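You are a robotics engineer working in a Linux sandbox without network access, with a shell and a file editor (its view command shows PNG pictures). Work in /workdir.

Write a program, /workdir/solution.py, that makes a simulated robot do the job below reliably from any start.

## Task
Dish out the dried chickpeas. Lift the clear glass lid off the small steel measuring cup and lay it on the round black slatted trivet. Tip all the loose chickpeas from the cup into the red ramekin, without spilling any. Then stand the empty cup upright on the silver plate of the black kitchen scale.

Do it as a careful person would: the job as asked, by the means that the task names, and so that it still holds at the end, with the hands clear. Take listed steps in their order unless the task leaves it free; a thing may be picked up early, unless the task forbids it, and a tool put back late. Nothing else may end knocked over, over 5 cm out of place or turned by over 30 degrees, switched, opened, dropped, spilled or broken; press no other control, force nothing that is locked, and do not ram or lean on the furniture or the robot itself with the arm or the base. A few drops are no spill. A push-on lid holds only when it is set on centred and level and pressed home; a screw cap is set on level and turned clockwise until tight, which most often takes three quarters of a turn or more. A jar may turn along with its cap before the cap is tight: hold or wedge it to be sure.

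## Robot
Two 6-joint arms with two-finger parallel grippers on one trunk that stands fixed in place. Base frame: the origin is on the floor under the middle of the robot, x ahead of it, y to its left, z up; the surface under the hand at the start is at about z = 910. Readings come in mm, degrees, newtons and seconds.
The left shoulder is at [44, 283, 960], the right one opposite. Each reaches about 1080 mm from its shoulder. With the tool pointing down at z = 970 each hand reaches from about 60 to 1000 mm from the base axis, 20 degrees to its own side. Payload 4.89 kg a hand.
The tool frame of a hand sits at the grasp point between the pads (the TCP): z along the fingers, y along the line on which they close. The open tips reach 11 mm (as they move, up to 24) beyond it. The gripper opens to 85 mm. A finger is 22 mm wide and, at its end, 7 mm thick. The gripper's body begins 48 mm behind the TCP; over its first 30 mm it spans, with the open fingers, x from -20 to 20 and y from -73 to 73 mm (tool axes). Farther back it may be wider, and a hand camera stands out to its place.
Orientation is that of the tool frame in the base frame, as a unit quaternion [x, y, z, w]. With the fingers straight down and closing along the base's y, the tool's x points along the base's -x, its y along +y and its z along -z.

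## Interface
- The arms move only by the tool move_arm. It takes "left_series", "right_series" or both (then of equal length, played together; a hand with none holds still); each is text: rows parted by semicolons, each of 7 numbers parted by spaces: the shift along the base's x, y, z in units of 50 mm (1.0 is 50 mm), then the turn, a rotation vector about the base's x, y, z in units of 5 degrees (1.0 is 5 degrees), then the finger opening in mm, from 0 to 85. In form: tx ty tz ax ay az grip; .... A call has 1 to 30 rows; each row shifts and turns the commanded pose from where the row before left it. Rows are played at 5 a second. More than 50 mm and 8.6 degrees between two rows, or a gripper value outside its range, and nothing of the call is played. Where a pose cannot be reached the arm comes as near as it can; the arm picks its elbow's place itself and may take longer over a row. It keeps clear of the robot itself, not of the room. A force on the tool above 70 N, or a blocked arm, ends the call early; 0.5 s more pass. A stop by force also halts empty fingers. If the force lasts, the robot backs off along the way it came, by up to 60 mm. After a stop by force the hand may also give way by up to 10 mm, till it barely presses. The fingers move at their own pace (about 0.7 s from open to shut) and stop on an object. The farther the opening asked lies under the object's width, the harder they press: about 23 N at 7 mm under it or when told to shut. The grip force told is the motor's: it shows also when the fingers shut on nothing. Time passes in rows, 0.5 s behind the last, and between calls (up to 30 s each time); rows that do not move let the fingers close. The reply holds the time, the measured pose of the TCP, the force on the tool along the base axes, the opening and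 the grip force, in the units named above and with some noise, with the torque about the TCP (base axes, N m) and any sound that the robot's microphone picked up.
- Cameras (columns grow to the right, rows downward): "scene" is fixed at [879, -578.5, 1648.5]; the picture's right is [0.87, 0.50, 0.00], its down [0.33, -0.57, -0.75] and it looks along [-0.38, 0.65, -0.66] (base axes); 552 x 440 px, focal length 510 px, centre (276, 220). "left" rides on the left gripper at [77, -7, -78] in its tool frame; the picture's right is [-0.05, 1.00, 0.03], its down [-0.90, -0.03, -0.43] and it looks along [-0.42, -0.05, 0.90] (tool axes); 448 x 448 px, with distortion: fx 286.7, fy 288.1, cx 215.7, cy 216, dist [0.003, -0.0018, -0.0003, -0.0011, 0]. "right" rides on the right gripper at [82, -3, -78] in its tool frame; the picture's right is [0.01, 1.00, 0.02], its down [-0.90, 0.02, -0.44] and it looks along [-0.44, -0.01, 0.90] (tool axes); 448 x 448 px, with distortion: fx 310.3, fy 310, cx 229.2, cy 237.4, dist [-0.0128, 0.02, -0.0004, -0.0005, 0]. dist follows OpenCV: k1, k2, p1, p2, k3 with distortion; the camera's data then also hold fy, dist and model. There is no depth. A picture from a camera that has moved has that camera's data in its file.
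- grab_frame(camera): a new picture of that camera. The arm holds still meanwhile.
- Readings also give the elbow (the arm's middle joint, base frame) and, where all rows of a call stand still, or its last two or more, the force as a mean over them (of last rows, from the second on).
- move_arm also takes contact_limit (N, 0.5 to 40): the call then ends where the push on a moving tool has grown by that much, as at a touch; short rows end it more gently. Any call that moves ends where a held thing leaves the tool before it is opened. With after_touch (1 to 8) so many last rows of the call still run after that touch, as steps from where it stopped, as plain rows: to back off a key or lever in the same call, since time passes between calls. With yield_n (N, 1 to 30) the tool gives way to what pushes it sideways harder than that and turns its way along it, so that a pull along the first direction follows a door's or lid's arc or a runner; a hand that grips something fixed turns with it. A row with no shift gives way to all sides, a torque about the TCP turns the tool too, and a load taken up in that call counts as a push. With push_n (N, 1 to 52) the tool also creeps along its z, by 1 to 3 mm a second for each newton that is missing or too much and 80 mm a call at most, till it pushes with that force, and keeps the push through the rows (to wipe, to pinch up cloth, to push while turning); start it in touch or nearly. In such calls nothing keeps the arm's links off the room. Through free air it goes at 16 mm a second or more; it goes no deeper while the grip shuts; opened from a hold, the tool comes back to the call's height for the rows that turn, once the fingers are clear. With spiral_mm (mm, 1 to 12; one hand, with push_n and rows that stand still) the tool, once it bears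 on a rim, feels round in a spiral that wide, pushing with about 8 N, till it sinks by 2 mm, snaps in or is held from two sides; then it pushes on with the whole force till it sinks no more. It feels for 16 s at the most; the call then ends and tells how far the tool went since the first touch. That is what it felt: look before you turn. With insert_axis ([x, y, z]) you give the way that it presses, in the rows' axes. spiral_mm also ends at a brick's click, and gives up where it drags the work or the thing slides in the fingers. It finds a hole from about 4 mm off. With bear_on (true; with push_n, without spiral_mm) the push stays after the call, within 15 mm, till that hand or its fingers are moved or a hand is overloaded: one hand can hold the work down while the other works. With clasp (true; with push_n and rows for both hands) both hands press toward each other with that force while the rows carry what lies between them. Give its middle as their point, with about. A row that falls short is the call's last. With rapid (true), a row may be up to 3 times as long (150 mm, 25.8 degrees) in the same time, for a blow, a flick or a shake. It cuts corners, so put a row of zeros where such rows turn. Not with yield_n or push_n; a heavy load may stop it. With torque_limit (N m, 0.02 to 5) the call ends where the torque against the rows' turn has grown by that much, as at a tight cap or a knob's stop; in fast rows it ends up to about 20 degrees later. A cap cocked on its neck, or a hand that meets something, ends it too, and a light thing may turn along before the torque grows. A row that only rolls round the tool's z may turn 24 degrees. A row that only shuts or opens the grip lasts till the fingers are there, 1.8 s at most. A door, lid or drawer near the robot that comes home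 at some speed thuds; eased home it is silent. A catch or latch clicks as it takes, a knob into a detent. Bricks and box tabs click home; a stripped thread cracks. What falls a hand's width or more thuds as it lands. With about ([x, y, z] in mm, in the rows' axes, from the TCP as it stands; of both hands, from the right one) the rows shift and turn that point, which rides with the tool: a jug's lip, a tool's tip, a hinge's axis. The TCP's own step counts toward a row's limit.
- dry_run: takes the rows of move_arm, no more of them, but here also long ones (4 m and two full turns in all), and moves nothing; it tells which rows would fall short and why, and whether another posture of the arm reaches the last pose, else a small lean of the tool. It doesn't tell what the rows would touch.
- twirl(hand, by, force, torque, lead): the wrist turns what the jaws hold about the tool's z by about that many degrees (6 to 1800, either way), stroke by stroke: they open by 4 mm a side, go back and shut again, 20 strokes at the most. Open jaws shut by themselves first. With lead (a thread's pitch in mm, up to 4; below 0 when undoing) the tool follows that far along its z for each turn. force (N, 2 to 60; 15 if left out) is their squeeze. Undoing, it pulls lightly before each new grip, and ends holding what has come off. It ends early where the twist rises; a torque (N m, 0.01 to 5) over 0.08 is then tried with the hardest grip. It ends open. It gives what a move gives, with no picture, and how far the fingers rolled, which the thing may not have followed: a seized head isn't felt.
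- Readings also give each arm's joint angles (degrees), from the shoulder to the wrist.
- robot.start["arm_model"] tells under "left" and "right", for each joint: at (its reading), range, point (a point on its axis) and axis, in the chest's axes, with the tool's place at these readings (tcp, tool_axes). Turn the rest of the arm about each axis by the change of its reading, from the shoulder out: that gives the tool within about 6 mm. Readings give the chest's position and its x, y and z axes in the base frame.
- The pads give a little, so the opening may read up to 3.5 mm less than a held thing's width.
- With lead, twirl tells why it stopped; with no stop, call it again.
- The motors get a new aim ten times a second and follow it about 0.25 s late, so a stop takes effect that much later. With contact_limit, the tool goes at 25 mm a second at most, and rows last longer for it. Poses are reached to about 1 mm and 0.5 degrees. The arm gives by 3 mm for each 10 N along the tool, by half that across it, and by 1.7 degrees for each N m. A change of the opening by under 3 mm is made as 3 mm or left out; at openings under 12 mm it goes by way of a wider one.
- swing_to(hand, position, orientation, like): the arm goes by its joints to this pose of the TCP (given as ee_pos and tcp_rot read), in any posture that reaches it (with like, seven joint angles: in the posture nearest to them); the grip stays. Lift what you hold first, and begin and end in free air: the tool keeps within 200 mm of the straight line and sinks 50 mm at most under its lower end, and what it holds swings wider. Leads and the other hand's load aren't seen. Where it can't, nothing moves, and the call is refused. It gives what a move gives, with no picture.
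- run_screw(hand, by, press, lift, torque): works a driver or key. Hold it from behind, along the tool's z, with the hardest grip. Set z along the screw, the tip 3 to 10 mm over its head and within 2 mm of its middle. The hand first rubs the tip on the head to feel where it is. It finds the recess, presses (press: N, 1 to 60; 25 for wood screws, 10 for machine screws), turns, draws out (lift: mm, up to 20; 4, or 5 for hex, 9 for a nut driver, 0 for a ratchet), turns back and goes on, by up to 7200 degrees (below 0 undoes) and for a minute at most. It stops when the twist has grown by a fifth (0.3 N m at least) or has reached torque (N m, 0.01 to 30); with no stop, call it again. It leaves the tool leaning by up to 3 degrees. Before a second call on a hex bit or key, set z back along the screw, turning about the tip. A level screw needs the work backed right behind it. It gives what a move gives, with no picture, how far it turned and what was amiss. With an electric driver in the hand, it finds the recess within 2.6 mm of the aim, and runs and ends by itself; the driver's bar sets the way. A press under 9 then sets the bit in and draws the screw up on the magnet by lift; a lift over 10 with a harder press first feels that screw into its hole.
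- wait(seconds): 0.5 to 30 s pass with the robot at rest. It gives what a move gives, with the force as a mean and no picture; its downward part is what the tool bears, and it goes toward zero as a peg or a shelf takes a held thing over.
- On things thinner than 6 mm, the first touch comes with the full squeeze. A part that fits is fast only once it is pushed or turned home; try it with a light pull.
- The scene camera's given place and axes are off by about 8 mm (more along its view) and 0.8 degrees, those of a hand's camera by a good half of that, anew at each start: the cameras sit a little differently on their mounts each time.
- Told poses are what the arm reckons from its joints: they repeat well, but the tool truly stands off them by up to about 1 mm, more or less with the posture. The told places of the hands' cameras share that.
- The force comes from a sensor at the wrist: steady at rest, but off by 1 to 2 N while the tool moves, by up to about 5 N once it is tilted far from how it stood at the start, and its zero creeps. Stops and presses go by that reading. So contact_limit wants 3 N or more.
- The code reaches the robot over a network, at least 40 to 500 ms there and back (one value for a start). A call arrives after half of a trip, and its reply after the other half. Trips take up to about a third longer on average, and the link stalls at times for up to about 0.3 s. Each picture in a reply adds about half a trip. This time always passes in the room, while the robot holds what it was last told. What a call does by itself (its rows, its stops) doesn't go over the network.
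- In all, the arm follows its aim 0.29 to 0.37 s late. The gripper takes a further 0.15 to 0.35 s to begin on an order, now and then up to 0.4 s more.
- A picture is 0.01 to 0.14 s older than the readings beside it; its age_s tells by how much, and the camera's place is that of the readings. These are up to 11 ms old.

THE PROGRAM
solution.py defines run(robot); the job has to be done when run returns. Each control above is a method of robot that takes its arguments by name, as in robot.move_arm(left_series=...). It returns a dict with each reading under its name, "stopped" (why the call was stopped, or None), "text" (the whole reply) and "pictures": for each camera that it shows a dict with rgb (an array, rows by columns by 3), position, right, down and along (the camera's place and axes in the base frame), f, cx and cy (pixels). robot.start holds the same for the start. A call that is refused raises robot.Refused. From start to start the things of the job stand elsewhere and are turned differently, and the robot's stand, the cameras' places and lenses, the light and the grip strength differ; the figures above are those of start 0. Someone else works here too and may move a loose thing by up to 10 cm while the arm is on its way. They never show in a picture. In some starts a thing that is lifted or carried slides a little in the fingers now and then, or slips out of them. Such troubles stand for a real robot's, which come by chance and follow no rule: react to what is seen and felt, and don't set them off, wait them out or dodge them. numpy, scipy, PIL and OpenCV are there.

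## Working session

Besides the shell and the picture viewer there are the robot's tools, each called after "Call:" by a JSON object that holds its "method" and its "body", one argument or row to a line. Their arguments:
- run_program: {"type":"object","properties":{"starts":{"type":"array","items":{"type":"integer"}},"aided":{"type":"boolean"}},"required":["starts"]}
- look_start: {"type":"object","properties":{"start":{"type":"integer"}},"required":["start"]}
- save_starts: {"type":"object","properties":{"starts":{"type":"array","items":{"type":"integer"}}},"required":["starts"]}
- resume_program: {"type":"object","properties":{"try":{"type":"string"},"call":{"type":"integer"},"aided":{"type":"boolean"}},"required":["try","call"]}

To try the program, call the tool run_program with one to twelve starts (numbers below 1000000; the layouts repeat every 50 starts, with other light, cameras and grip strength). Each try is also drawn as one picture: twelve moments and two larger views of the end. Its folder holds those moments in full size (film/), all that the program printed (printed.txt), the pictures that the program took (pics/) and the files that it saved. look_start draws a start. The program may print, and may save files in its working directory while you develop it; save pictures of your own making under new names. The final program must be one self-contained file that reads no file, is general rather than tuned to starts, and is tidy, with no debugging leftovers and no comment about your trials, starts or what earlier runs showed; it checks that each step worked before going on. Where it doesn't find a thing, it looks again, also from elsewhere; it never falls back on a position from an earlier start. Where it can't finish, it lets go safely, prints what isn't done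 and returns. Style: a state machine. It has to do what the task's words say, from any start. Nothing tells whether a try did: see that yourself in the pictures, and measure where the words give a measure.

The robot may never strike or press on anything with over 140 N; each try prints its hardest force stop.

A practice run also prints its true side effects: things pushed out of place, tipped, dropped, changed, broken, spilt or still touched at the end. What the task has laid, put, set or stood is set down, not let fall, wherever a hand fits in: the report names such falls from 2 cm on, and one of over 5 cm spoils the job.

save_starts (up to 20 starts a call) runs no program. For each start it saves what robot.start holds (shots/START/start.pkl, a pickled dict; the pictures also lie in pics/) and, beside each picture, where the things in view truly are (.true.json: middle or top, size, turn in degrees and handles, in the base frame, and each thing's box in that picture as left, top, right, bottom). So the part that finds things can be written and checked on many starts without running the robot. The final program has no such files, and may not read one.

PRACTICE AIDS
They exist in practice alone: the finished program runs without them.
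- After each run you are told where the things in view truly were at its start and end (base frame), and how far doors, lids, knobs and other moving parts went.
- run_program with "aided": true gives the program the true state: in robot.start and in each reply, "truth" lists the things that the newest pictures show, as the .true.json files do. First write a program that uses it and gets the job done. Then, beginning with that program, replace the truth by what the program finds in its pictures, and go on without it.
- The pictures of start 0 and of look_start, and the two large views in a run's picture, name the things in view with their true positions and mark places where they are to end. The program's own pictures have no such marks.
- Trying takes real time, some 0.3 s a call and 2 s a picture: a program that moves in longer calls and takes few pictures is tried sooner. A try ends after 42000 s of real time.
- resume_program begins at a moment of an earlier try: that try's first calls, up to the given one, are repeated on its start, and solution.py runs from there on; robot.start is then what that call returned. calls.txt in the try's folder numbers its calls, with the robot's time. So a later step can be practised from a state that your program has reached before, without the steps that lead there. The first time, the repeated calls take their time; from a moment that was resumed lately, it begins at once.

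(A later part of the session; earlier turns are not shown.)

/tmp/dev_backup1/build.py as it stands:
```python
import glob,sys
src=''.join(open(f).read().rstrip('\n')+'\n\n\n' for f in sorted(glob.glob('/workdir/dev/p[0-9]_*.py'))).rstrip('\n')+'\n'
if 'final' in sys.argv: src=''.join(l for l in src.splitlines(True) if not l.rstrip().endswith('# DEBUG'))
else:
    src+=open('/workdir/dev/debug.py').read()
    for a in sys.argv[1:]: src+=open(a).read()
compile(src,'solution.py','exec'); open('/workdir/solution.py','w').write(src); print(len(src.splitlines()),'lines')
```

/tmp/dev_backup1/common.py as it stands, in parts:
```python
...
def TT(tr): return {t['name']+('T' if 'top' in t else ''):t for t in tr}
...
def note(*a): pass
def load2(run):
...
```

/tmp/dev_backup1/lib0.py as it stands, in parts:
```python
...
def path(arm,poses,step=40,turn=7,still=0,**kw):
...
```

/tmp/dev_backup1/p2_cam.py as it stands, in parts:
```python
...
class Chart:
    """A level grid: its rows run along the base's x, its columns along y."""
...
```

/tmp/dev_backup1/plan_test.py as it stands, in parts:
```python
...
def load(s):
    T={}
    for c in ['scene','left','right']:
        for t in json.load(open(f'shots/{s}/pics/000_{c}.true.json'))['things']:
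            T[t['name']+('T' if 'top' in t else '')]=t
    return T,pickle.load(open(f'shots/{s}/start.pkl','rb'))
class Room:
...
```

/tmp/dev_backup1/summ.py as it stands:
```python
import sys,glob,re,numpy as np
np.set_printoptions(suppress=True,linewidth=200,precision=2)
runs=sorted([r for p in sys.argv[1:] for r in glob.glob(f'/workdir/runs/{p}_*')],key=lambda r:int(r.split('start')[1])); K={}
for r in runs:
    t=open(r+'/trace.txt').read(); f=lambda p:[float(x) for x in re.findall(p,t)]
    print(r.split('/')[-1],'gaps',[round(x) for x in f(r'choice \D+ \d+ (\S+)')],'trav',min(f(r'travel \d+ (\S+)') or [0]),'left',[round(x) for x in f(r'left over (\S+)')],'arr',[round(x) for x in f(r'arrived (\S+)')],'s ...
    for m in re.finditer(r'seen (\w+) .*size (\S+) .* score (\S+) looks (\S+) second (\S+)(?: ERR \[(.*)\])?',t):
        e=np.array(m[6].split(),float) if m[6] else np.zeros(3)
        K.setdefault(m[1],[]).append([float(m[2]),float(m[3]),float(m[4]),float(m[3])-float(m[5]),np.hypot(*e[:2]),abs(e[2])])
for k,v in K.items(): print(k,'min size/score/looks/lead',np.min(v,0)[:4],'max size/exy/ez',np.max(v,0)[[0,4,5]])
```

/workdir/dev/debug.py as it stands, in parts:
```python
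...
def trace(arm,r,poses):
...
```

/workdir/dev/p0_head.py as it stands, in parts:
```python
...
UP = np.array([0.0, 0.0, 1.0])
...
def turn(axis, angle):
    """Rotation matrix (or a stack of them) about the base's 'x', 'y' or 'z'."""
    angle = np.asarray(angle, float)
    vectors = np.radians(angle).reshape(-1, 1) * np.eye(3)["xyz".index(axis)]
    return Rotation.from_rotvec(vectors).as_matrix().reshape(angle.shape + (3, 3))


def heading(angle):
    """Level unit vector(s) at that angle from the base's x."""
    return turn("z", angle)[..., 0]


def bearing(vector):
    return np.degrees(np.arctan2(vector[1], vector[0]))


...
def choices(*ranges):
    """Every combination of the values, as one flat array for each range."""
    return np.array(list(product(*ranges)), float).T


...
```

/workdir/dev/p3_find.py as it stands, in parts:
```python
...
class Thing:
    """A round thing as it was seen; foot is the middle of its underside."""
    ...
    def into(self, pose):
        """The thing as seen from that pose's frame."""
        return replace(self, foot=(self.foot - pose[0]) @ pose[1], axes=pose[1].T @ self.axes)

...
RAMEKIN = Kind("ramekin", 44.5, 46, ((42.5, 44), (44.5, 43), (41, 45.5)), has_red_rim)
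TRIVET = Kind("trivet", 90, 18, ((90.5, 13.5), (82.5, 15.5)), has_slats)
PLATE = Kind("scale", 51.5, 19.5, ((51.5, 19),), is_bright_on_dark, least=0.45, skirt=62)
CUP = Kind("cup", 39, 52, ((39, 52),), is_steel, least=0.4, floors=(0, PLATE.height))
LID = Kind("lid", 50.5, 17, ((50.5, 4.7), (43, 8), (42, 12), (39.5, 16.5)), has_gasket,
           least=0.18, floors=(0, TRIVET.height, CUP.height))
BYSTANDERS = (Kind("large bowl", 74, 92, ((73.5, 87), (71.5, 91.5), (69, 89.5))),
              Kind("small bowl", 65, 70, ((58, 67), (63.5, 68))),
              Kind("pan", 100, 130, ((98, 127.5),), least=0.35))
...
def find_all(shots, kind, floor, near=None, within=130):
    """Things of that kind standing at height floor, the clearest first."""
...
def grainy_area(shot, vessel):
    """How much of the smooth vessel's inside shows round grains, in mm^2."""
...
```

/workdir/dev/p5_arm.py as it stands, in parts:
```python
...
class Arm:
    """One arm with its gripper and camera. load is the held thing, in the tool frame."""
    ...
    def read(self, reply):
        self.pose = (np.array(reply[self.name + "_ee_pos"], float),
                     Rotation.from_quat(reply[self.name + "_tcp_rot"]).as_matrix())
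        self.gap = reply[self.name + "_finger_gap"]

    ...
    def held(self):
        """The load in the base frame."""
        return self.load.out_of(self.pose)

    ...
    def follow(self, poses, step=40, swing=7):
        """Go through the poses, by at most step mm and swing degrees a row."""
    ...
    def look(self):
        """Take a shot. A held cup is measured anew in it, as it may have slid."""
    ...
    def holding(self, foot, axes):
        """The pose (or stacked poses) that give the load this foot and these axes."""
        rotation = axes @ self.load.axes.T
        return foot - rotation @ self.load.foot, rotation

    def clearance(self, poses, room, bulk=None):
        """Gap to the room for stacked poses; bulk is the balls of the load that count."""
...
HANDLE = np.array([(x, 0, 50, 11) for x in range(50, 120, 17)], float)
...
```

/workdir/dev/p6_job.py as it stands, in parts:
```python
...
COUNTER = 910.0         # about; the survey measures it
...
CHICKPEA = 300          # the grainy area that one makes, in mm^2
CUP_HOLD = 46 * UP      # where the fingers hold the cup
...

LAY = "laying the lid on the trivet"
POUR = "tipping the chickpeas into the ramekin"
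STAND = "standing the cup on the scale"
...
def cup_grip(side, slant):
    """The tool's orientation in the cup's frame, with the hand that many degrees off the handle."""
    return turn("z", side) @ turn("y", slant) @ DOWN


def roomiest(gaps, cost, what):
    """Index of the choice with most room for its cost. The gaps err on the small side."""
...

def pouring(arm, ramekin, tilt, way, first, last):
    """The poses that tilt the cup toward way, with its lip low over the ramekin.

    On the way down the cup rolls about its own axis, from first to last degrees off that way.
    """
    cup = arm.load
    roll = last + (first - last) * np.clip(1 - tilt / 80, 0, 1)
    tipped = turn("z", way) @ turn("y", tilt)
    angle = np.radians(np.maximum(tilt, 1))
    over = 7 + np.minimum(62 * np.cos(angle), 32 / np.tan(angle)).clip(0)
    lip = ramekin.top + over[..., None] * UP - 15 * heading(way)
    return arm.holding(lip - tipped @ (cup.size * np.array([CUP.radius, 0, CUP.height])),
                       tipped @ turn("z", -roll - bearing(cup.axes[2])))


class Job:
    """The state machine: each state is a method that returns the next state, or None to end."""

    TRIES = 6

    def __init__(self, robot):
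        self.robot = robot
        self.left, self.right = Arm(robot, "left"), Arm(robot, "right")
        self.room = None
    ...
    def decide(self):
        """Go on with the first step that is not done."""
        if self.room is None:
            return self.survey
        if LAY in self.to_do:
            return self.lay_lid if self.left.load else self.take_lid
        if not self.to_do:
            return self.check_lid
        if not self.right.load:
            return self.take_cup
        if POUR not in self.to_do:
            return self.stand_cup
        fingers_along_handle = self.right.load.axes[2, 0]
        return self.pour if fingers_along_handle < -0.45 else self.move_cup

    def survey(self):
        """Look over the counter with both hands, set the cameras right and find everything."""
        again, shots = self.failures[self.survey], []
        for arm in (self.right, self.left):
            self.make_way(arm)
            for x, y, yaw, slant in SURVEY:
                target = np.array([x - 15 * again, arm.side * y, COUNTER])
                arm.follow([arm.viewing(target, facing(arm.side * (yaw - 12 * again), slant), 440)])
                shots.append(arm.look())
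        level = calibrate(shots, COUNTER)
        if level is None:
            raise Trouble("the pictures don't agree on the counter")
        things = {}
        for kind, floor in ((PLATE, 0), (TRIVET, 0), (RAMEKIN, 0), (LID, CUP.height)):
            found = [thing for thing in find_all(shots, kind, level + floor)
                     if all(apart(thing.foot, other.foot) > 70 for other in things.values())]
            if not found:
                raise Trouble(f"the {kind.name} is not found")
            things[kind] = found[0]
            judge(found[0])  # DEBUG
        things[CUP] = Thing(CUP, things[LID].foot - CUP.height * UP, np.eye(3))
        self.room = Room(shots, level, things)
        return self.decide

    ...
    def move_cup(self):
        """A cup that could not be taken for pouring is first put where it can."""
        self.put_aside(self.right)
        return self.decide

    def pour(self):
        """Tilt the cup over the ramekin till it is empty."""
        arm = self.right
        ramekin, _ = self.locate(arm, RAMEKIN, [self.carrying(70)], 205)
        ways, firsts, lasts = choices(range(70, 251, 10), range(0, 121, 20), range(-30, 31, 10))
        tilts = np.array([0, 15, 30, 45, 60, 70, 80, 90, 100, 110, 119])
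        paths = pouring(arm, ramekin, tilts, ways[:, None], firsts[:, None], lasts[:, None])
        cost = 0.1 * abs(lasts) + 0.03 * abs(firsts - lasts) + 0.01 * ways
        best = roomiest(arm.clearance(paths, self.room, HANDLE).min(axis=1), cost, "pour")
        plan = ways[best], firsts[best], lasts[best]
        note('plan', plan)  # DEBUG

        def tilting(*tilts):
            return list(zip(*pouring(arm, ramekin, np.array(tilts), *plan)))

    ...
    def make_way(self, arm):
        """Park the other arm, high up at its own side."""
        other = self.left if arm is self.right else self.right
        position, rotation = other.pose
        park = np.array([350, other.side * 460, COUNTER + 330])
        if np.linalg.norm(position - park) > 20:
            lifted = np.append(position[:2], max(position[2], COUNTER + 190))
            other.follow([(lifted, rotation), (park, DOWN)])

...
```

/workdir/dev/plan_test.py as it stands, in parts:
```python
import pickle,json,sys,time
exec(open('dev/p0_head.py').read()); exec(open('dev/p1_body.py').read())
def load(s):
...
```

```bash
cd /workdir && python dev/summ.py 016 | cut -c1-420; grep -n -A32 "STATE pour" runs/016_start11/trace.txt | cut -c1-230 | head -60; tail -1 runs/016_start11/trace.txt; echo; grep -n -B8 -A8 "STATE pour" runs/016_start19/trace.txt | cut -c1-230 | head -20; tail -1 runs/016_start19/trace.txt; grep -h "^plan" runs/016*/trace.txt | sed 's/np.float64//g'
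```

```text
016_start11 gaps [11, 28, 15, 24] trav 2.21 left [] arr [] set [4.1, 1.7] oth psls ['stopped in row 30 (right hand): the arm was blocked (forearm on something outside); the commanded pose is now the measured one', 'there is no room to pour', 'there is no room to pour', 'there is no room to pour', 'there is no room to pour', 'there is no room to pour'] []
016_start19 gaps [9, 8, 11, 24] trav 17.31 left [] arr [] set [-1.1, 0.1] oth spsl ['the lid slipped out of the fingers', 'there is no room to pour', 'there is no room to pour', 'there is no room to pour', 'there is no room to pour', 'there is no room to pour', 'there is no room to pour'] ['measuring cup [ 0. -8.  0.]']
016_start53 gaps [10, 2, 8, 30] trav 15.02 left [0] arr [5970] set [0.3, -0.4] oth plss [] []
016_start55 gaps [10, 20, 17, 26] trav 15.4 left [15] arr [6908] set [0.8, 0.7] oth plss [] []
016_start56 gaps [10, 2, 0, 3, 26] trav 15.7 left [0] arr [6132] set [0.1, 1.0] oth plss ['the cup slipped out of the fingers'] []
016_start57 gaps [10, 14, 8, 27] trav 15.2 left [135] arr [6308] set [-0.2, 1.5] oth plss [] []
confirm {'lid': (0.75, 1.02), 'trivet': (0.98, 1.26), 'cup': (1.03, 1.45), 'ramekin': (0.87, 2.88), 'scale': (0.91, 0.74)}
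lid min size/score/looks/lead [0.98 0.24 3.33 0.04] max size/exy/ez [1.   1.79 0.9 ]
trivet min size/score/looks/lead [1.   0.4  1.48 0.4 ] max size/exy/ez [1.01 1.77 1.5 ]
cup min size/score/looks/lead [0.98 0.5  1.18 0.  ] max size/exy/ez [1.02 2.44 1.5 ]
ramekin min size/score/looks/lead [0.98 0.49 1.07 0.49] max size/exy/ez [1.02 2.35 1.8 ]
scale min size/score/looks/lead [0.99 0.74 1.34 0.74] max size/exy/ez [0.99 1.17 0.4 ]
103:STATE pour
104-travel 2 17.82 mid [664.  58. 122.]
105-  r 143.20 14 [ 665.   58. 1036.] err 0.49 gap 77.60 F [1.5, -0.3, -0.8]  inhand [-43.4   0.7 -20.1] tilt 4  
106-  shot 25 held [-1.3 -0.2  7.6] [-3.1  0.8] 0.38
107-  seen ramekin [693.6 167.8 914.5] size 1.02 lean 0.00 yaw 0.00 score 0.49 looks 1.43 second 0.00 ERR [ 0.6 -0.2  1. ]
108-choice pour 570 15.07 15.13
109-plan (np.float64(180.0), np.float64(80.0), np.float64(0.0))
110-travel 2 15.86 mid [747. 169. 108.]
111-  r 147.00 10 [ 748.  168. 1024.] err 1.08 gap 77.60 F [0.6, -0.1, -1.6]  inhand [-43.9   1.1 -17.2] tilt 5  
112-  r 153.00 25 [ 734.  169. 1017.] err 1.54 gap 77.60 F [0.0, 0.0, -0.9]  inhand [-45.2   1.5 -15.6] tilt 54  
113-  shot 26 held [-1.8 -0.6  6.7] [-8.4  1.8] 0.40
114-confirm ramekin 1.02 1.10
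115-  r 157.60 15 [ 720.  166. 1009.] err 0.57 gap 77.60 F [0.5, -0.4, -0.3]  inhand [-46.1   1.8 -13.9] tilt 79  
116-  shot 27 held [-1.9 -0.4  6.7] [-15.8   2.1] 0.33
117-  r 166.00 30 [ 702.  166. 1034.] err 27.15 gap 77.60 F [-0.5, 0.0, 1.2]  inhand [-45.8   1.9 -13.9] tilt 117 stopped in row 30 (right hand): the arm was blocked (forearm on someth [('the right forearm leant on something, up t
118-  r 173.00 30 [ 746.  167. 1036.] err 0.46 gap 77.60 F [0.7, -0.3, -1.4]  inhand [-45.2   1.5 -10.6] tilt 29  [('the right forearm leant on something, up to 41 N', ''), ('hardest press of base, trunk or arm so far', '77 N'), (
119-  r 176.40 12 [ 748.  166. 1024.] err 0.81 gap 77.60 F [1.0, -0.1, -1.1]  inhand [-45.3   0.9 -11.1] tilt 1  [('hardest press of base, trunk or arm so far', '77 N'), ('stops so far', 1)]
120-TROUBLE stopped in row 30 (right hand): the arm was blocked (forearm on something outside); the commanded pose is now the measured one
121-STATE recover
122-STATE decide
123:STATE pour
124-travel 2 15.67 mid [669.  73. 122.]
125-  r 179.40 10 [ 668.   74. 1037.] err 0.86 gap 77.60 F [1.3, 0.2, -0.5]  inhand [-45.5   1.5 -10.5] tilt 1  [('hardest press of base, trunk or arm so far', '77 N'), ('stops so far', 1)]
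126-  shot 28 held [-2.6 -0.5  7.9] [-15.2   1.7] 0.31
127-  seen ramekin [693.5 166.2 914.5] size 1.00 lean 0.00 yaw 0.00 score 0.51 looks 1.74 second 0.00 ERR [ 0.5 -1.8  0.4]
128-TROUBLE there is no room to pour
129-STATE recover
130-STATE decide
131:STATE pour
132-travel 2 23.15 mid [669.  71. 120.]
133-  r 182.00 4 [ 669.   70. 1034.] err 0.50 gap 77.60 F [0.4, -0.1, -0.6]  inhand [-45.5   1.2 -10.6] tilt 1  [('hardest press of base, trunk or arm so far', '77 N'), ('stops so far', 1)]
134-  shot 29 held [-2.7 -0.6  7.5] [-15.1   1.5] 0.29
135-  seen ramekin [693.7 168.4 914.5] size 0.98 lean 0.00 yaw 0.00 score 0.51 looks 1.98 second 0.00 ERR [0.7 0.4 0.1]
136-TROUBLE there is no room to pour
137-STATE recover
138-STATE decide
139:STATE pour
140-travel 2 21.84 mid [669.  73. 119.]
141-  r 184.60 4 [ 670.   73. 1033.] err 0.37 gap 77.60 F [0.5, -0.2, -0.2]  inhand [-45.6   1.7 -11. ] tilt 2  [('hardest press of base, trunk or arm so far', '77 N'), ('stops so far', 1)]
142-  shot 30 held [-2.5 -1.   7.7] [-15.    1.3] 0.29
143-  seen ramekin [693.5 165.7 914.5] size 1.00 lean 0.00 yaw 0.00 score 0.50 looks 1.81 second 0.00 ERR [ 0.5 -2.3  0.5]
144-TROUBLE there is no room to pour
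145-STATE recover
146-STATE decide
147:STATE pour
148-travel 2 21.53 mid [669.  70. 120.]
149-  r 187.30 4 [ 669.   71. 1034.] err 0.56 gap 77.60 F [0.9, 0.2, -0.7]  inhand [-45.7   0.5 -10.7] tilt 2  [('hardest press of base, trunk or arm so far', '77 N'), ('stops so far', 1)]
150-  shot 31 held [-2.7 -0.6  7.5] [-15.    1.2] 0.29
151-  seen ramekin [693.2 165.9 914.5] size 1.00 lean 0.00 yaw 0.00 score 0.51 looks 1.68 second 0.00 ERR [ 0.2 -2.1  0.5]
152-TROUBLE there is no room to pour
153-STATE recover
154-STATE decide
155:STATE pour
156-travel 2 22.65 mid [669.  70. 120.]
157-  r 189.90 4 [ 670.   70. 1034.] err 0.88 gap 77.60 F [1.1, 0.4, -0.8]  inhand [-45.5   0.6 -11.2] tilt 2  [('hardest press of base, trunk or arm so far', '77 N'), ('stops so far', 1)]
158-  shot 32 held [-3.  -0.7  7.1] [-15.2   1.3] 0.30
159-  seen ramekin [695.1 167.8 914.5] size 1.00 lean 0.00 yaw 0.00 score 0.51 looks 2.01 second 0.00 ERR [ 2.1 -0.2  0.5]
160-TROUBLE there is no room to pour
161-STATE give_up
162-choice set the cup down 1516 24.04 24.04
others [('pan', array([784., 448., 914.]), 0.51), ('small bowl', array([ 487., -199.,  914.]), 0.49), ('large bowl', array([636., -92., 914.]), 0.49), ('small bowl', array([ 630., -252.,  914.]), 0.47)]

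123-travel 2 33.62 mid [477. -38. 110.]
124-  r 140.80 7 [477. -37. 993.] err 0.70 gap 85.10 F [-0.7, 0.6, 0.8]   
125-  shot 27
126-confirm cup 1.09 1.45
127-  r 143.60 10 [481.  -2. 965.] err 0.61 gap 85.10 F [-0.2, -0.3, 0.9]   
128-  r 145.40 2 [481.  -2. 965.] err 0.14 gap 79.60 F [-0.3, 0.0, 2.0]   
129-  r 147.70 8 [ 481.   -2. 1028.] err 0.73 gap 79.60 F [-0.2, 0.4, -0.6]  inhand [-41.2   6.9 -20.8] tilt 0  
130-STATE decide
131:STATE pour
132-travel 12 19.62 mid [666. 138. 110.]
133-  r 154.50 30 [ 808.  -17. 1030.] err 0.28 gap 79.60 F [-0.6, 1.0, -0.7]  inhand [-41.7   6.3 -21.3] tilt 0  
134-  r 155.70 2 [ 808.  -17. 1012.] err 0.51 gap 79.60 F [-1.0, 0.0, -0.2]  inhand [-42.2   6.6 -21.1] tilt 0  
135-  shot 28 held [-1.3  0.3  7.1] [-0.7  0.6] 0.36
136-  seen ramekin [840.3  90.2 919.4] size 1.02 lean 0.00 yaw 0.00 score 0.55 looks 1.78 second 0.00 ERR [0.3 0.2 1.8]
137-TROUBLE there is no room to pour
138-STATE recover
139-STATE decide
140:STATE pour
141-travel 2 27.12 mid [809. -17.  94.]
142-  r 157.60 4 [ 809.  -18. 1013.] err 1.06 gap 79.60 F [-0.5, 0.6, -0.7]  inhand [-41.3   7.  -20.6] tilt 1  
others [('small bowl', array([ 503., -235.,  919.]), 0.6), ('pan', array([834., 394., 919.]), 0.59), ('small bowl', array([ 644., -297.,  919.]), 0.5), ('large bowl', array([633., -94., 919.]), 0.48)]
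plan ((180.0), (80.0), (0.0))
plan ((150.0), (20.0), (20.0))
plan ((170.0), (100.0), (10.0))
plan ((110.0), (0.0), (0.0))
plan ((170.0), (40.0), (0.0))
```

View /workdir/runs/016_start11/film.png

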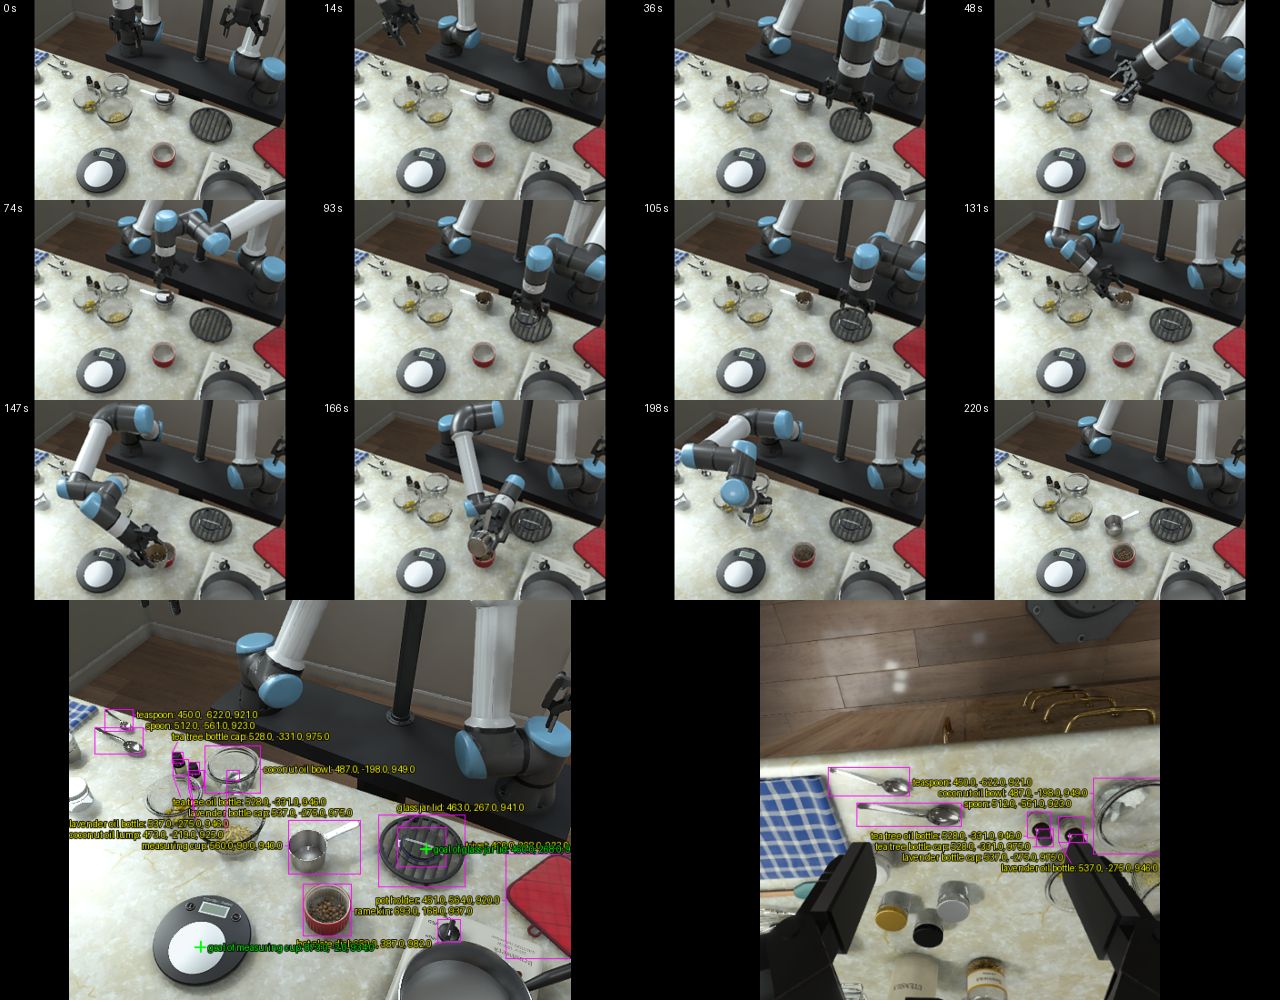

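```bash
cd /workdir && cat > dev/rooms.py <<'E'
exec(open('dev/common.py').read())
def room_of(run):
    c=f'/tmp/room_{os.path.basename(run)}.pkl'
    K={k.name:k for k in (LID,CUP,RAMEKIN,TRIVET,PLATE,*BYSTANDERS)}
    if not os.path.exists(c):
        S,M,lv=(load2 if os.path.exists(run+'/cal.pkl') else loadlog)(run); S=S[:14]
        things={k:find_all(S,k,lv+f)[0] for k,f in((PLATE,0),(TRIVET,0),(RAMEKIN,0),(LID,52))}
        r=Room(S,lv,things); enc=lambda t:(t.kind.name,t.foot,t.size)
        pickle.dump((lv,[enc(t) for t in things.values()],[enc(t) for t in r.others],r.to_clutter),open(c,'wb'))
    lv,T,O,tc=pickle.load(open(c,'rb')); dec=lambda t:Thing(K[t[0]],t[1],np.eye(3),t[2])
    r=Room.__new__(Room); r.level=lv; r.things={K[t[0]]:dec(t) for t in T}; r.others=[dec(t) for t in O]; r.to_clutter=tc; r.chart=Chart(2.0)
    return r
class FakeRobot: start=pickle.load(open(sorted(glob.glob('shots/*/start.pkl'))[0],'rb'))
ALL={}
for run in sorted(glob.glob('runs/*')):
    if os.path.exists(run+'/log.pkl') and int(run[5:8]) not in (2,3,6,7,10,11,12,13,14,15): ALL[int(run.split('start')[1])%50]=run
E
cat > dev/t_pour.py <<'E'
exec(open('dev/rooms.py').read())
arm=Arm(FakeRobot,'right')
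tilts=np.array([0,15,30,45,60,70,80,90,100,110,119])
ways,firsts,lasts=choices(range(-120,240,10),range(-150,151,30),range(-45,46,15))
for n,run in sorted(ALL.items()):
    try: room=room_of(run)
    except Exception as e: print(n,e); continue
    room.things[LID]=Thing(LID,room.things[TRIVET].top,np.eye(3)); G=[]
    for d in (0,-15,10):
        arm.load=Thing(CUP,np.zeros(3),np.eye(3)).into((CUP_HOLD,cup_grip(-20,53+d)))
        G.append(arm.clearance(pouring(arm,room.things[RAMEKIN],tilts,ways[:,None],firsts[:,None],lasts[:,None]),room,HANDLE).min(axis=1))
    out=[]
    for g in (np.where((ways>=70)&(firsts>=0)&(abs(lasts)<=30),G[0],-99),G[0],G[1],np.minimum(G[0],G[1])):
        b=np.argmax(g-0.01*abs(firsts-lasts)); out.append('%4.0f (%4d %4d %3d)'%(g[b],ways[b],firsts[b],lasts[b]))
    print('%2d'%n,room.things[RAMEKIN].foot[:2].round(),*out)
E
python dev/t_pour.py
```

```text
 0 [676. 144.]    1 ( 170   60   0)   18 ( -70  -60   0)  -46 (-100  -60 -15)  -46 ( 170   60  15)
 1 [673.  67.]    9 ( 170   60   0)   18 ( -60    0   0)   -9 ( -80  -30  45)  -11 ( -60    0   0)
 2 [721.  58.]    8 ( 200  120 -15)   18 ( -60  -30 -15)  -10 ( -60    0   0)  -10 ( -60  -30   0)
 3 [686.  37.]    7 ( 180   60 -15)   19 ( -60  -30 -15)  -10 ( -70    0  30)  -10 ( -60  -30   0)
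 4 [622. 104.]    6 ( 210   90   0)   18 ( -60    0   0)   -8 ( -80  -30  45)   -8 ( -80  -60  45)
 5 [821. 159.]   16 ( 160   90  15)   16 ( 160   90  15)  -32 (-100 -120   0)  -38 ( -90  -90 -15)
 6 [516. 116.]   -0 ( 110    0   0)   18 ( -60    0   0)   -6 (   0  -60 -45)   -9 ( -70    0  45)
 7 [648.  32.]    8 ( 180   60 -15)   18 ( -70    0   0)   -9 ( -80    0  45)   -9 ( -80  -60  45)
 8 [580.  89.]  -12 ( 200   60  15)   19 ( -70    0   0)   -5 ( -10  -90 -45)   -8 ( -70    0  45)
 9 [635. 175.]    8 ( 180   60   0)   19 ( -50  -30 -15)  -10 ( -50    0   0)  -10 ( -50  -30   0)
10 [664. 142.]   -7 ( 180   60  30)   18 ( -50  -30 -15)  -36 ( 180   60   0)  -36 ( 180   60   0)
11 [693. 168.]   17 ( 170   60   0)   17 ( -70  -60   0)  -36 ( 180   90   0)  -36 ( 180   90   0)
12 [618. 149.]   -8 ( 200   90  15)   12 ( -50  -30 -15)  -10 ( -50    0   0)  -10 ( -50  -30   0)
13 [644.  71.]  -17 ( 180   60  15)   14 ( -50  -30  15)   -9 ( -80  -30  45)   -9 ( -80  -60  45)
14 [647. -76.]   19 (  90    0   0)   19 ( -70    0   0)   -5 ( -20  -60 -45)   -5 ( -10  -60 -45)
15 [639.  58.]   -3 ( 150   30  30)   17 ( -60    0  15)  -10 ( -70    0  30)  -10 ( -60    0   0)
16 [790. -34.]   18 ( 160   60   0)   18 ( 160   60   0)  -26 ( -80  -30  15)  -26 ( -80  -60  15)
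17 [730.  67.]   -8 ( 180   90 -15)   18 ( -70  -60 -15)  -10 ( -60    0   0)  -10 ( -60  -30   0)
18 [615.  98.]   -6 ( 190   60  15)   19 ( -60    0   0)   -8 ( -70    0  45)   -8 ( -80  -60  45)
19 [839.  90.]  -21 ( 150   60  15)   -1 ( -60  -30 -15)  -46 (-100  -90 -15)  -46 (-100  -90 -15)
```

```bash
cd /workdir && cat > /tmp/t.py <<'E'
exec(open('dev/common.py').read())
for run in ['runs/002_start0','runs/003_start0','runs/004_start1','runs/005_start2']:
    try:
        L=pickle.load(open(run+'/log.pkl','rb')); print(run,[(l[0],TT(l[-1]).get('measuring cup',{}).get('tilt')) for l in L if (TT(l[-1]).get('measuring cup',{}).get('tilt') or 0)>20])
    except Exception as e: print(run,e)
E
python /tmp/t.py
```

```text
runs/002_start0 [Errno 2] No such file or directory: 'runs/002_start0/log.pkl'
runs/003_start0 [Errno 2] No such file or directory: 'runs/003_start0/log.pkl'
runs/004_start1 [('pour60', 60), ('pour115', 115), ('poured', 45)]
runs/005_start2 [('pour60', 60), ('pour115', 115), ('poured', 45)]
```

```bash
cd /workdir && python - <<'E'
import glob,re
for r in sorted(glob.glob('runs/009_*')+glob.glob('runs/016_*')):
    t=open(r+'/trace.txt').read()
    print(r[5:],' | '.join('%s/%s'%(m[0].split()[2],','.join(m[1].split())) for m in re.findall(r'held \[(.*?)\] \[(.*?)\]',t)[:7]))
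E
sed -n 88,103p runs/016_start11/trace.txt | cut -c1-170
```

```text
009_start0 7./-1.3,-0.1 | 6.6/-2.8,0.4 | 6.9/-5.3,0.3 | 6.3/-1.2,0.9 | 6.8/-0.8,0.5 | 6.1/-1.9,0.6 | 9.1/-2.7,-0.4
009_start11 7.1/-0.6,-0.3 | 7.8/-4.5,-0.9 | 9.7/-6.3,-0.3 | 8.4/-6.5,-3.1 | 8.6/-7.4,-2.2 | 8.3/-7.3,-2.2 | 8./-6.8,-3.7
009_start12 5.3/-1.,-0.3 | 4.3/-3.2,-0.3 | 5.6/-3.,0.5 | 5.3/-1.8,-0.4 | 6.7/-3.6,-0.3 | 6.4/-5.1,-2.4 | 5.9/-5.1,-3.1
009_start14 8.5/-0.8,-0.4 | 7.6/-3.3,-0. | 8.8/-2.7,-0.4 | 9.4/-3.,0.7 | 12.1/-5.7,1.4 | 12./-8.9,0.7 | 11.8/-8.1,1.8
009_start15 5.9/-1.4,-1.1 | 5.6/-2.7,-0.1 | 5.6/-3.3,-0.3 | 7.1/-2.4,-0.4 | 7.8/-2.7,0.7 | 9.2/-4.8,-1.3 | 10.7/-8.4,-2.3
009_start16 4.7/-1.6,0.8 | 5.4/-3.1,1. | 4.5/-3.8,0.9 | 4.7/-1.9,1.1 | 7./-7.1,2.5 | 6./-9.8,2.9 | 6.6/-8.8,1.8
009_start17 7.8/-1.4,0.3 | 9.2/-3.2,0.7 | 9./-7.2,-0.1 | 7.6/-1.8,-0.3 | 8.2/-0.5,0.3 | 6.6/-0.6,-0.8 | 6.1/-0.4,-1.
009_start18 7.2/-1.2,-0.6 | 6.3/-2.4,-0.4 | 8.2/-2.6,-0.1 | 7.1/0.,0.2 | 9.6/-2.,0.2 | 9.5/-2.2,-0.8 | 7.2/-1.8,-0.4
009_start19 
009_start4 6.2/-1.6,-0. | 6.5/-1.8,-0.4 | 6.6/-3.9,-0.3 | 9.5/-2.,-0.1 | 9./-2.2,-0.4 | 8.7/-3.1,-0.9 | 8.3/-3.3,-1.4
009_start51 8.3/-0.8,-0.2 | 7.8/-2.6,0.1 | 7.3/-4.8,0.4 | 7.5/-2.4,1.2 | 7.1/-1.5,0.8 | 8./-2.,-0. | 7.8/-2.3,-0.2
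009_start52 5.6/-1.1,-0.3 | 3.1/-2.2,0.2 | 4.4/-4.6,-0.2 | 5.1/-2.2,-1. | 4.1/-3.7,-1.7 | 5.6/-4.2,-0.6 | 7.3/-4.1,-0.4
016_start11 7.6/-3.1,0.8 | 6.7/-8.4,1.8 | 6.7/-15.8,2.1 | 7.9/-15.2,1.7 | 7.5/-15.1,1.5 | 7.7/-15.,1.3 | 7.5/-15.,1.2
016_start19 7.1/-0.7,0.6 | 5.5/-1.7,1.4 | 5.2/-1.8,0.2 | 7./-1.2,0.3 | 6.4/-0.7,0.3 | 7.2/-1.,0.7 | 6.5/-1.5,0.4
016_start53 5.7/-0.4,-0.4 | 4.7/-1.9,-0.9 | 4.4/-4.8,-2.2 | 5.9/-1.4,-0.8 | 3.9/-0.1,-0.8 | 5./-0.8,-1.1 | 5./-2.,0.1
016_start55 7.9/-0.5,-0.5 | 6.7/-1.7,-1.5 | 9.2/-3.2,-1.3 | 6.8/-1.9,0.5 | 6.5/-1.3,-0.3 | 6.4/-1.9,-0.6 | 6.2/-1.5,-1.
016_start56 7.7/-1.3,-0.2 | 7.2/-2.3,-0. | 6.6/-2.5,0.3 | 6.9/-0.6,0. | 7.2/-0.6,0.1 | 8.8/-1.8,-0.3 | 7./-0.9,0.7
016_start57 6.7/-2.,0.5 | 6.4/-2.6,0.3 | 8.8/-2.6,0.5 | 8.2/-2.1,1.4 | 9.7/-0.7,-0.5 | 6.7/-0.7,-0.7 | 6.6/-0.6,0.6
  shot 22
travel 2 68.65 mid [431. -21. 151.]
  r 127.90 11 [ 431.  -22. 1066.] err 0.43 gap 85.20 F [0.8, 0.0, 0.2]   
  shot 23
  seen cup [453.   40.8 914.5] size 1.00 lean 0.00 yaw 0.00 score 0.60 looks 1.22 second 0.43 ERR [-0.3  0.4  0.5]
  seen cup [453.   40.8 914.5] size 1.00 lean 0.00 yaw -85.00 score 0.60 ERR [-0.3  0.4  0.5]
choice take the cup 20 28.49 33.34
travel 2 15.23 mid [456.   5.  73.]
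  r 131.40 9 [456.   5. 987.] err 0.84 gap 85.20 F [1.0, -0.2, -0.2]   
  shot 24
confirm cup 1.04 1.16
  r 135.00 10 [452.  41. 961.] err 1.05 gap 85.20 F [1.1, -0.8, -0.2]   
  r 136.80 2 [452.  41. 961.] err 0.10 gap 77.60 F [1.1, -0.1, -0.1]   
  r 139.40 8 [ 452.   41. 1025.] err 0.83 gap 77.60 F [0.9, 0.3, -1.9]  inhand [-42.   -0.  -20.9] tilt 0  
STATE decide
STATE pour
```

```bash
cd /workdir && cat > dev/ed.py <<'E'
def sub(f,a,b):
    s=open(f).read(); assert s.count(a)==1,(f,a,s.count(a)); open(f,'w').write(s.replace(a,b))
def between(f,a,b,new):
    s=open(f).read(); i=s.index(a); j=s.index(b,i); open(f,'w').write(s[:i]+new+s[j:])
E
python - <<'E'
exec(open('dev/ed.py').read())
f='dev/p6_job.py'
between(f,'def pouring(','class Job','''def pouring(arm, ramekin, tilt, way, first, last, rise):
    """The poses that tilt the cup toward way, with its lip low over the ramekin.

    On the way down the cup rolls about its own axis, from first to last degrees off that way.
    Toward the end it goes up by rise mm a degree, which makes room for the hand.
    """
    cup = arm.load
    roll = last + (first - last) * np.clip(1 - tilt / 80, 0, 1)
    tipped = turn("z", way) @ turn("y", tilt)
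    angle = np.radians(np.maximum(tilt, 1))
    over = (7 + np.minimum(62 * np.cos(angle), 32 / np.tan(angle)).clip(0)
            + rise * (tilt - 100).clip(0))
    lip = ramekin.top + over[..., None] * UP - 15 * heading(way)
    return arm.holding(lip - tipped @ (cup.size * np.array([CUP.radius, 0, CUP.height])),
                       tipped @ turn("z", -roll - bearing(cup.axes[2])))


def plan_pouring(arm, ramekin, room, *ranges):
    """The best way, first, last and rise for pouring, out of these ranges."""
    plans = choices(*ranges)
    tilts = np.array([0, 15, 30, 45, 60, 70, 80, 90, 100, 110, 119])
    gaps = arm.clearance(pouring(arm, ramekin, tilts, *plans[..., None]), room, HANDLE).min(axis=1)
    _, first, last, rise = plans
    cost = 0.1 * abs(last) + 0.03 * abs(first - last) + 10 * rise
    note('plan', plans[:, roomiest(np.minimum(gaps, 15), cost, "pour")])  # DEBUG
    return plans[:, roomiest(np.minimum(gaps, 15), cost, "pour")]


''')
between(f,'        ways, firsts, lasts = choices(range(70','        def tilting','''        plan = plan_pouring(arm, ramekin, self.room, range(0, 360, 10), range(-120, 121, 30),
                            range(-45, 46, 15), (0, 1))

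''')
sub(f,'''            arm.look()
            arm.follow(tilting(*range(84, 92, 2), *range(92, 116)), 5, 3)
            for _ in range(3):
                self.robot.wait(seconds=1)
                left_over = grainy_area(arm.look(), arm.held)
                note('left over', left_over)  # DEBUG
                if left_over < 0.5 * CHICKPEA:
                    break
                arm.follow(tilting(*[119, 115] * 5, 119), 5, 5)
''','''            arm.look()
            for tilts in (TIPPING, SHAKING, SHAKING):
                plan = plan_pouring(arm, ramekin, self.room, *plan[:3, None], np.linspace(0, 2, 9))
                arm.follow(tilting(*tilts), 5, 5)
                self.robot.wait(seconds=1)
                left_over = grainy_area(arm.look(), arm.held)
                note('left over', left_over)  # DEBUG
                if left_over < 0.5 * CHICKPEA and arm.held.lean > 111:
                    break
''')
sub(f,'''
LAY = "laying''','''TIPPING = (*range(84, 92, 2), *range(92, 116))      # the cup's tilt, row by row
SHAKING = (115, 119) * 6

LAY = "laying''')
sub(f,'''        fingers_along_handle = self.right.load.axes[2, 0]
        return self.pour if fingers_along_handle < -0.45 else self.move_cup
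''','''        to_handle, _, upward = self.right.load.axes[2]      # the way that the fingers point
        return self.pour if to_handle < -0.45 and upward > -0.73 else self.move_cup
''')
sub(f,'"""A cup that could not be taken for pouring is first put where it can."""','"""A cup that isn\'t held right for pouring is put down, to be taken anew."""')
sub(f,'[350, other.side * 460, COUNTER + 330]','[340, other.side * 520, COUNTER + 380]')
sub('dev/p1_body.py','> -0.77','> -0.73')
E
python dev/build.py; cat > /tmp/t.py <<'E'
exec(open('dev/common.py').read())
S,M,lv=load2('runs/016_start57'); ims=[s.pic['rgb'] for s in S if s.load and s.load.lean>50]
cv2.imwrite('v/a.png',np.hstack(ims)[:,:,::-1])
E
python /tmp/t.py
```

```text
1193 lines
```

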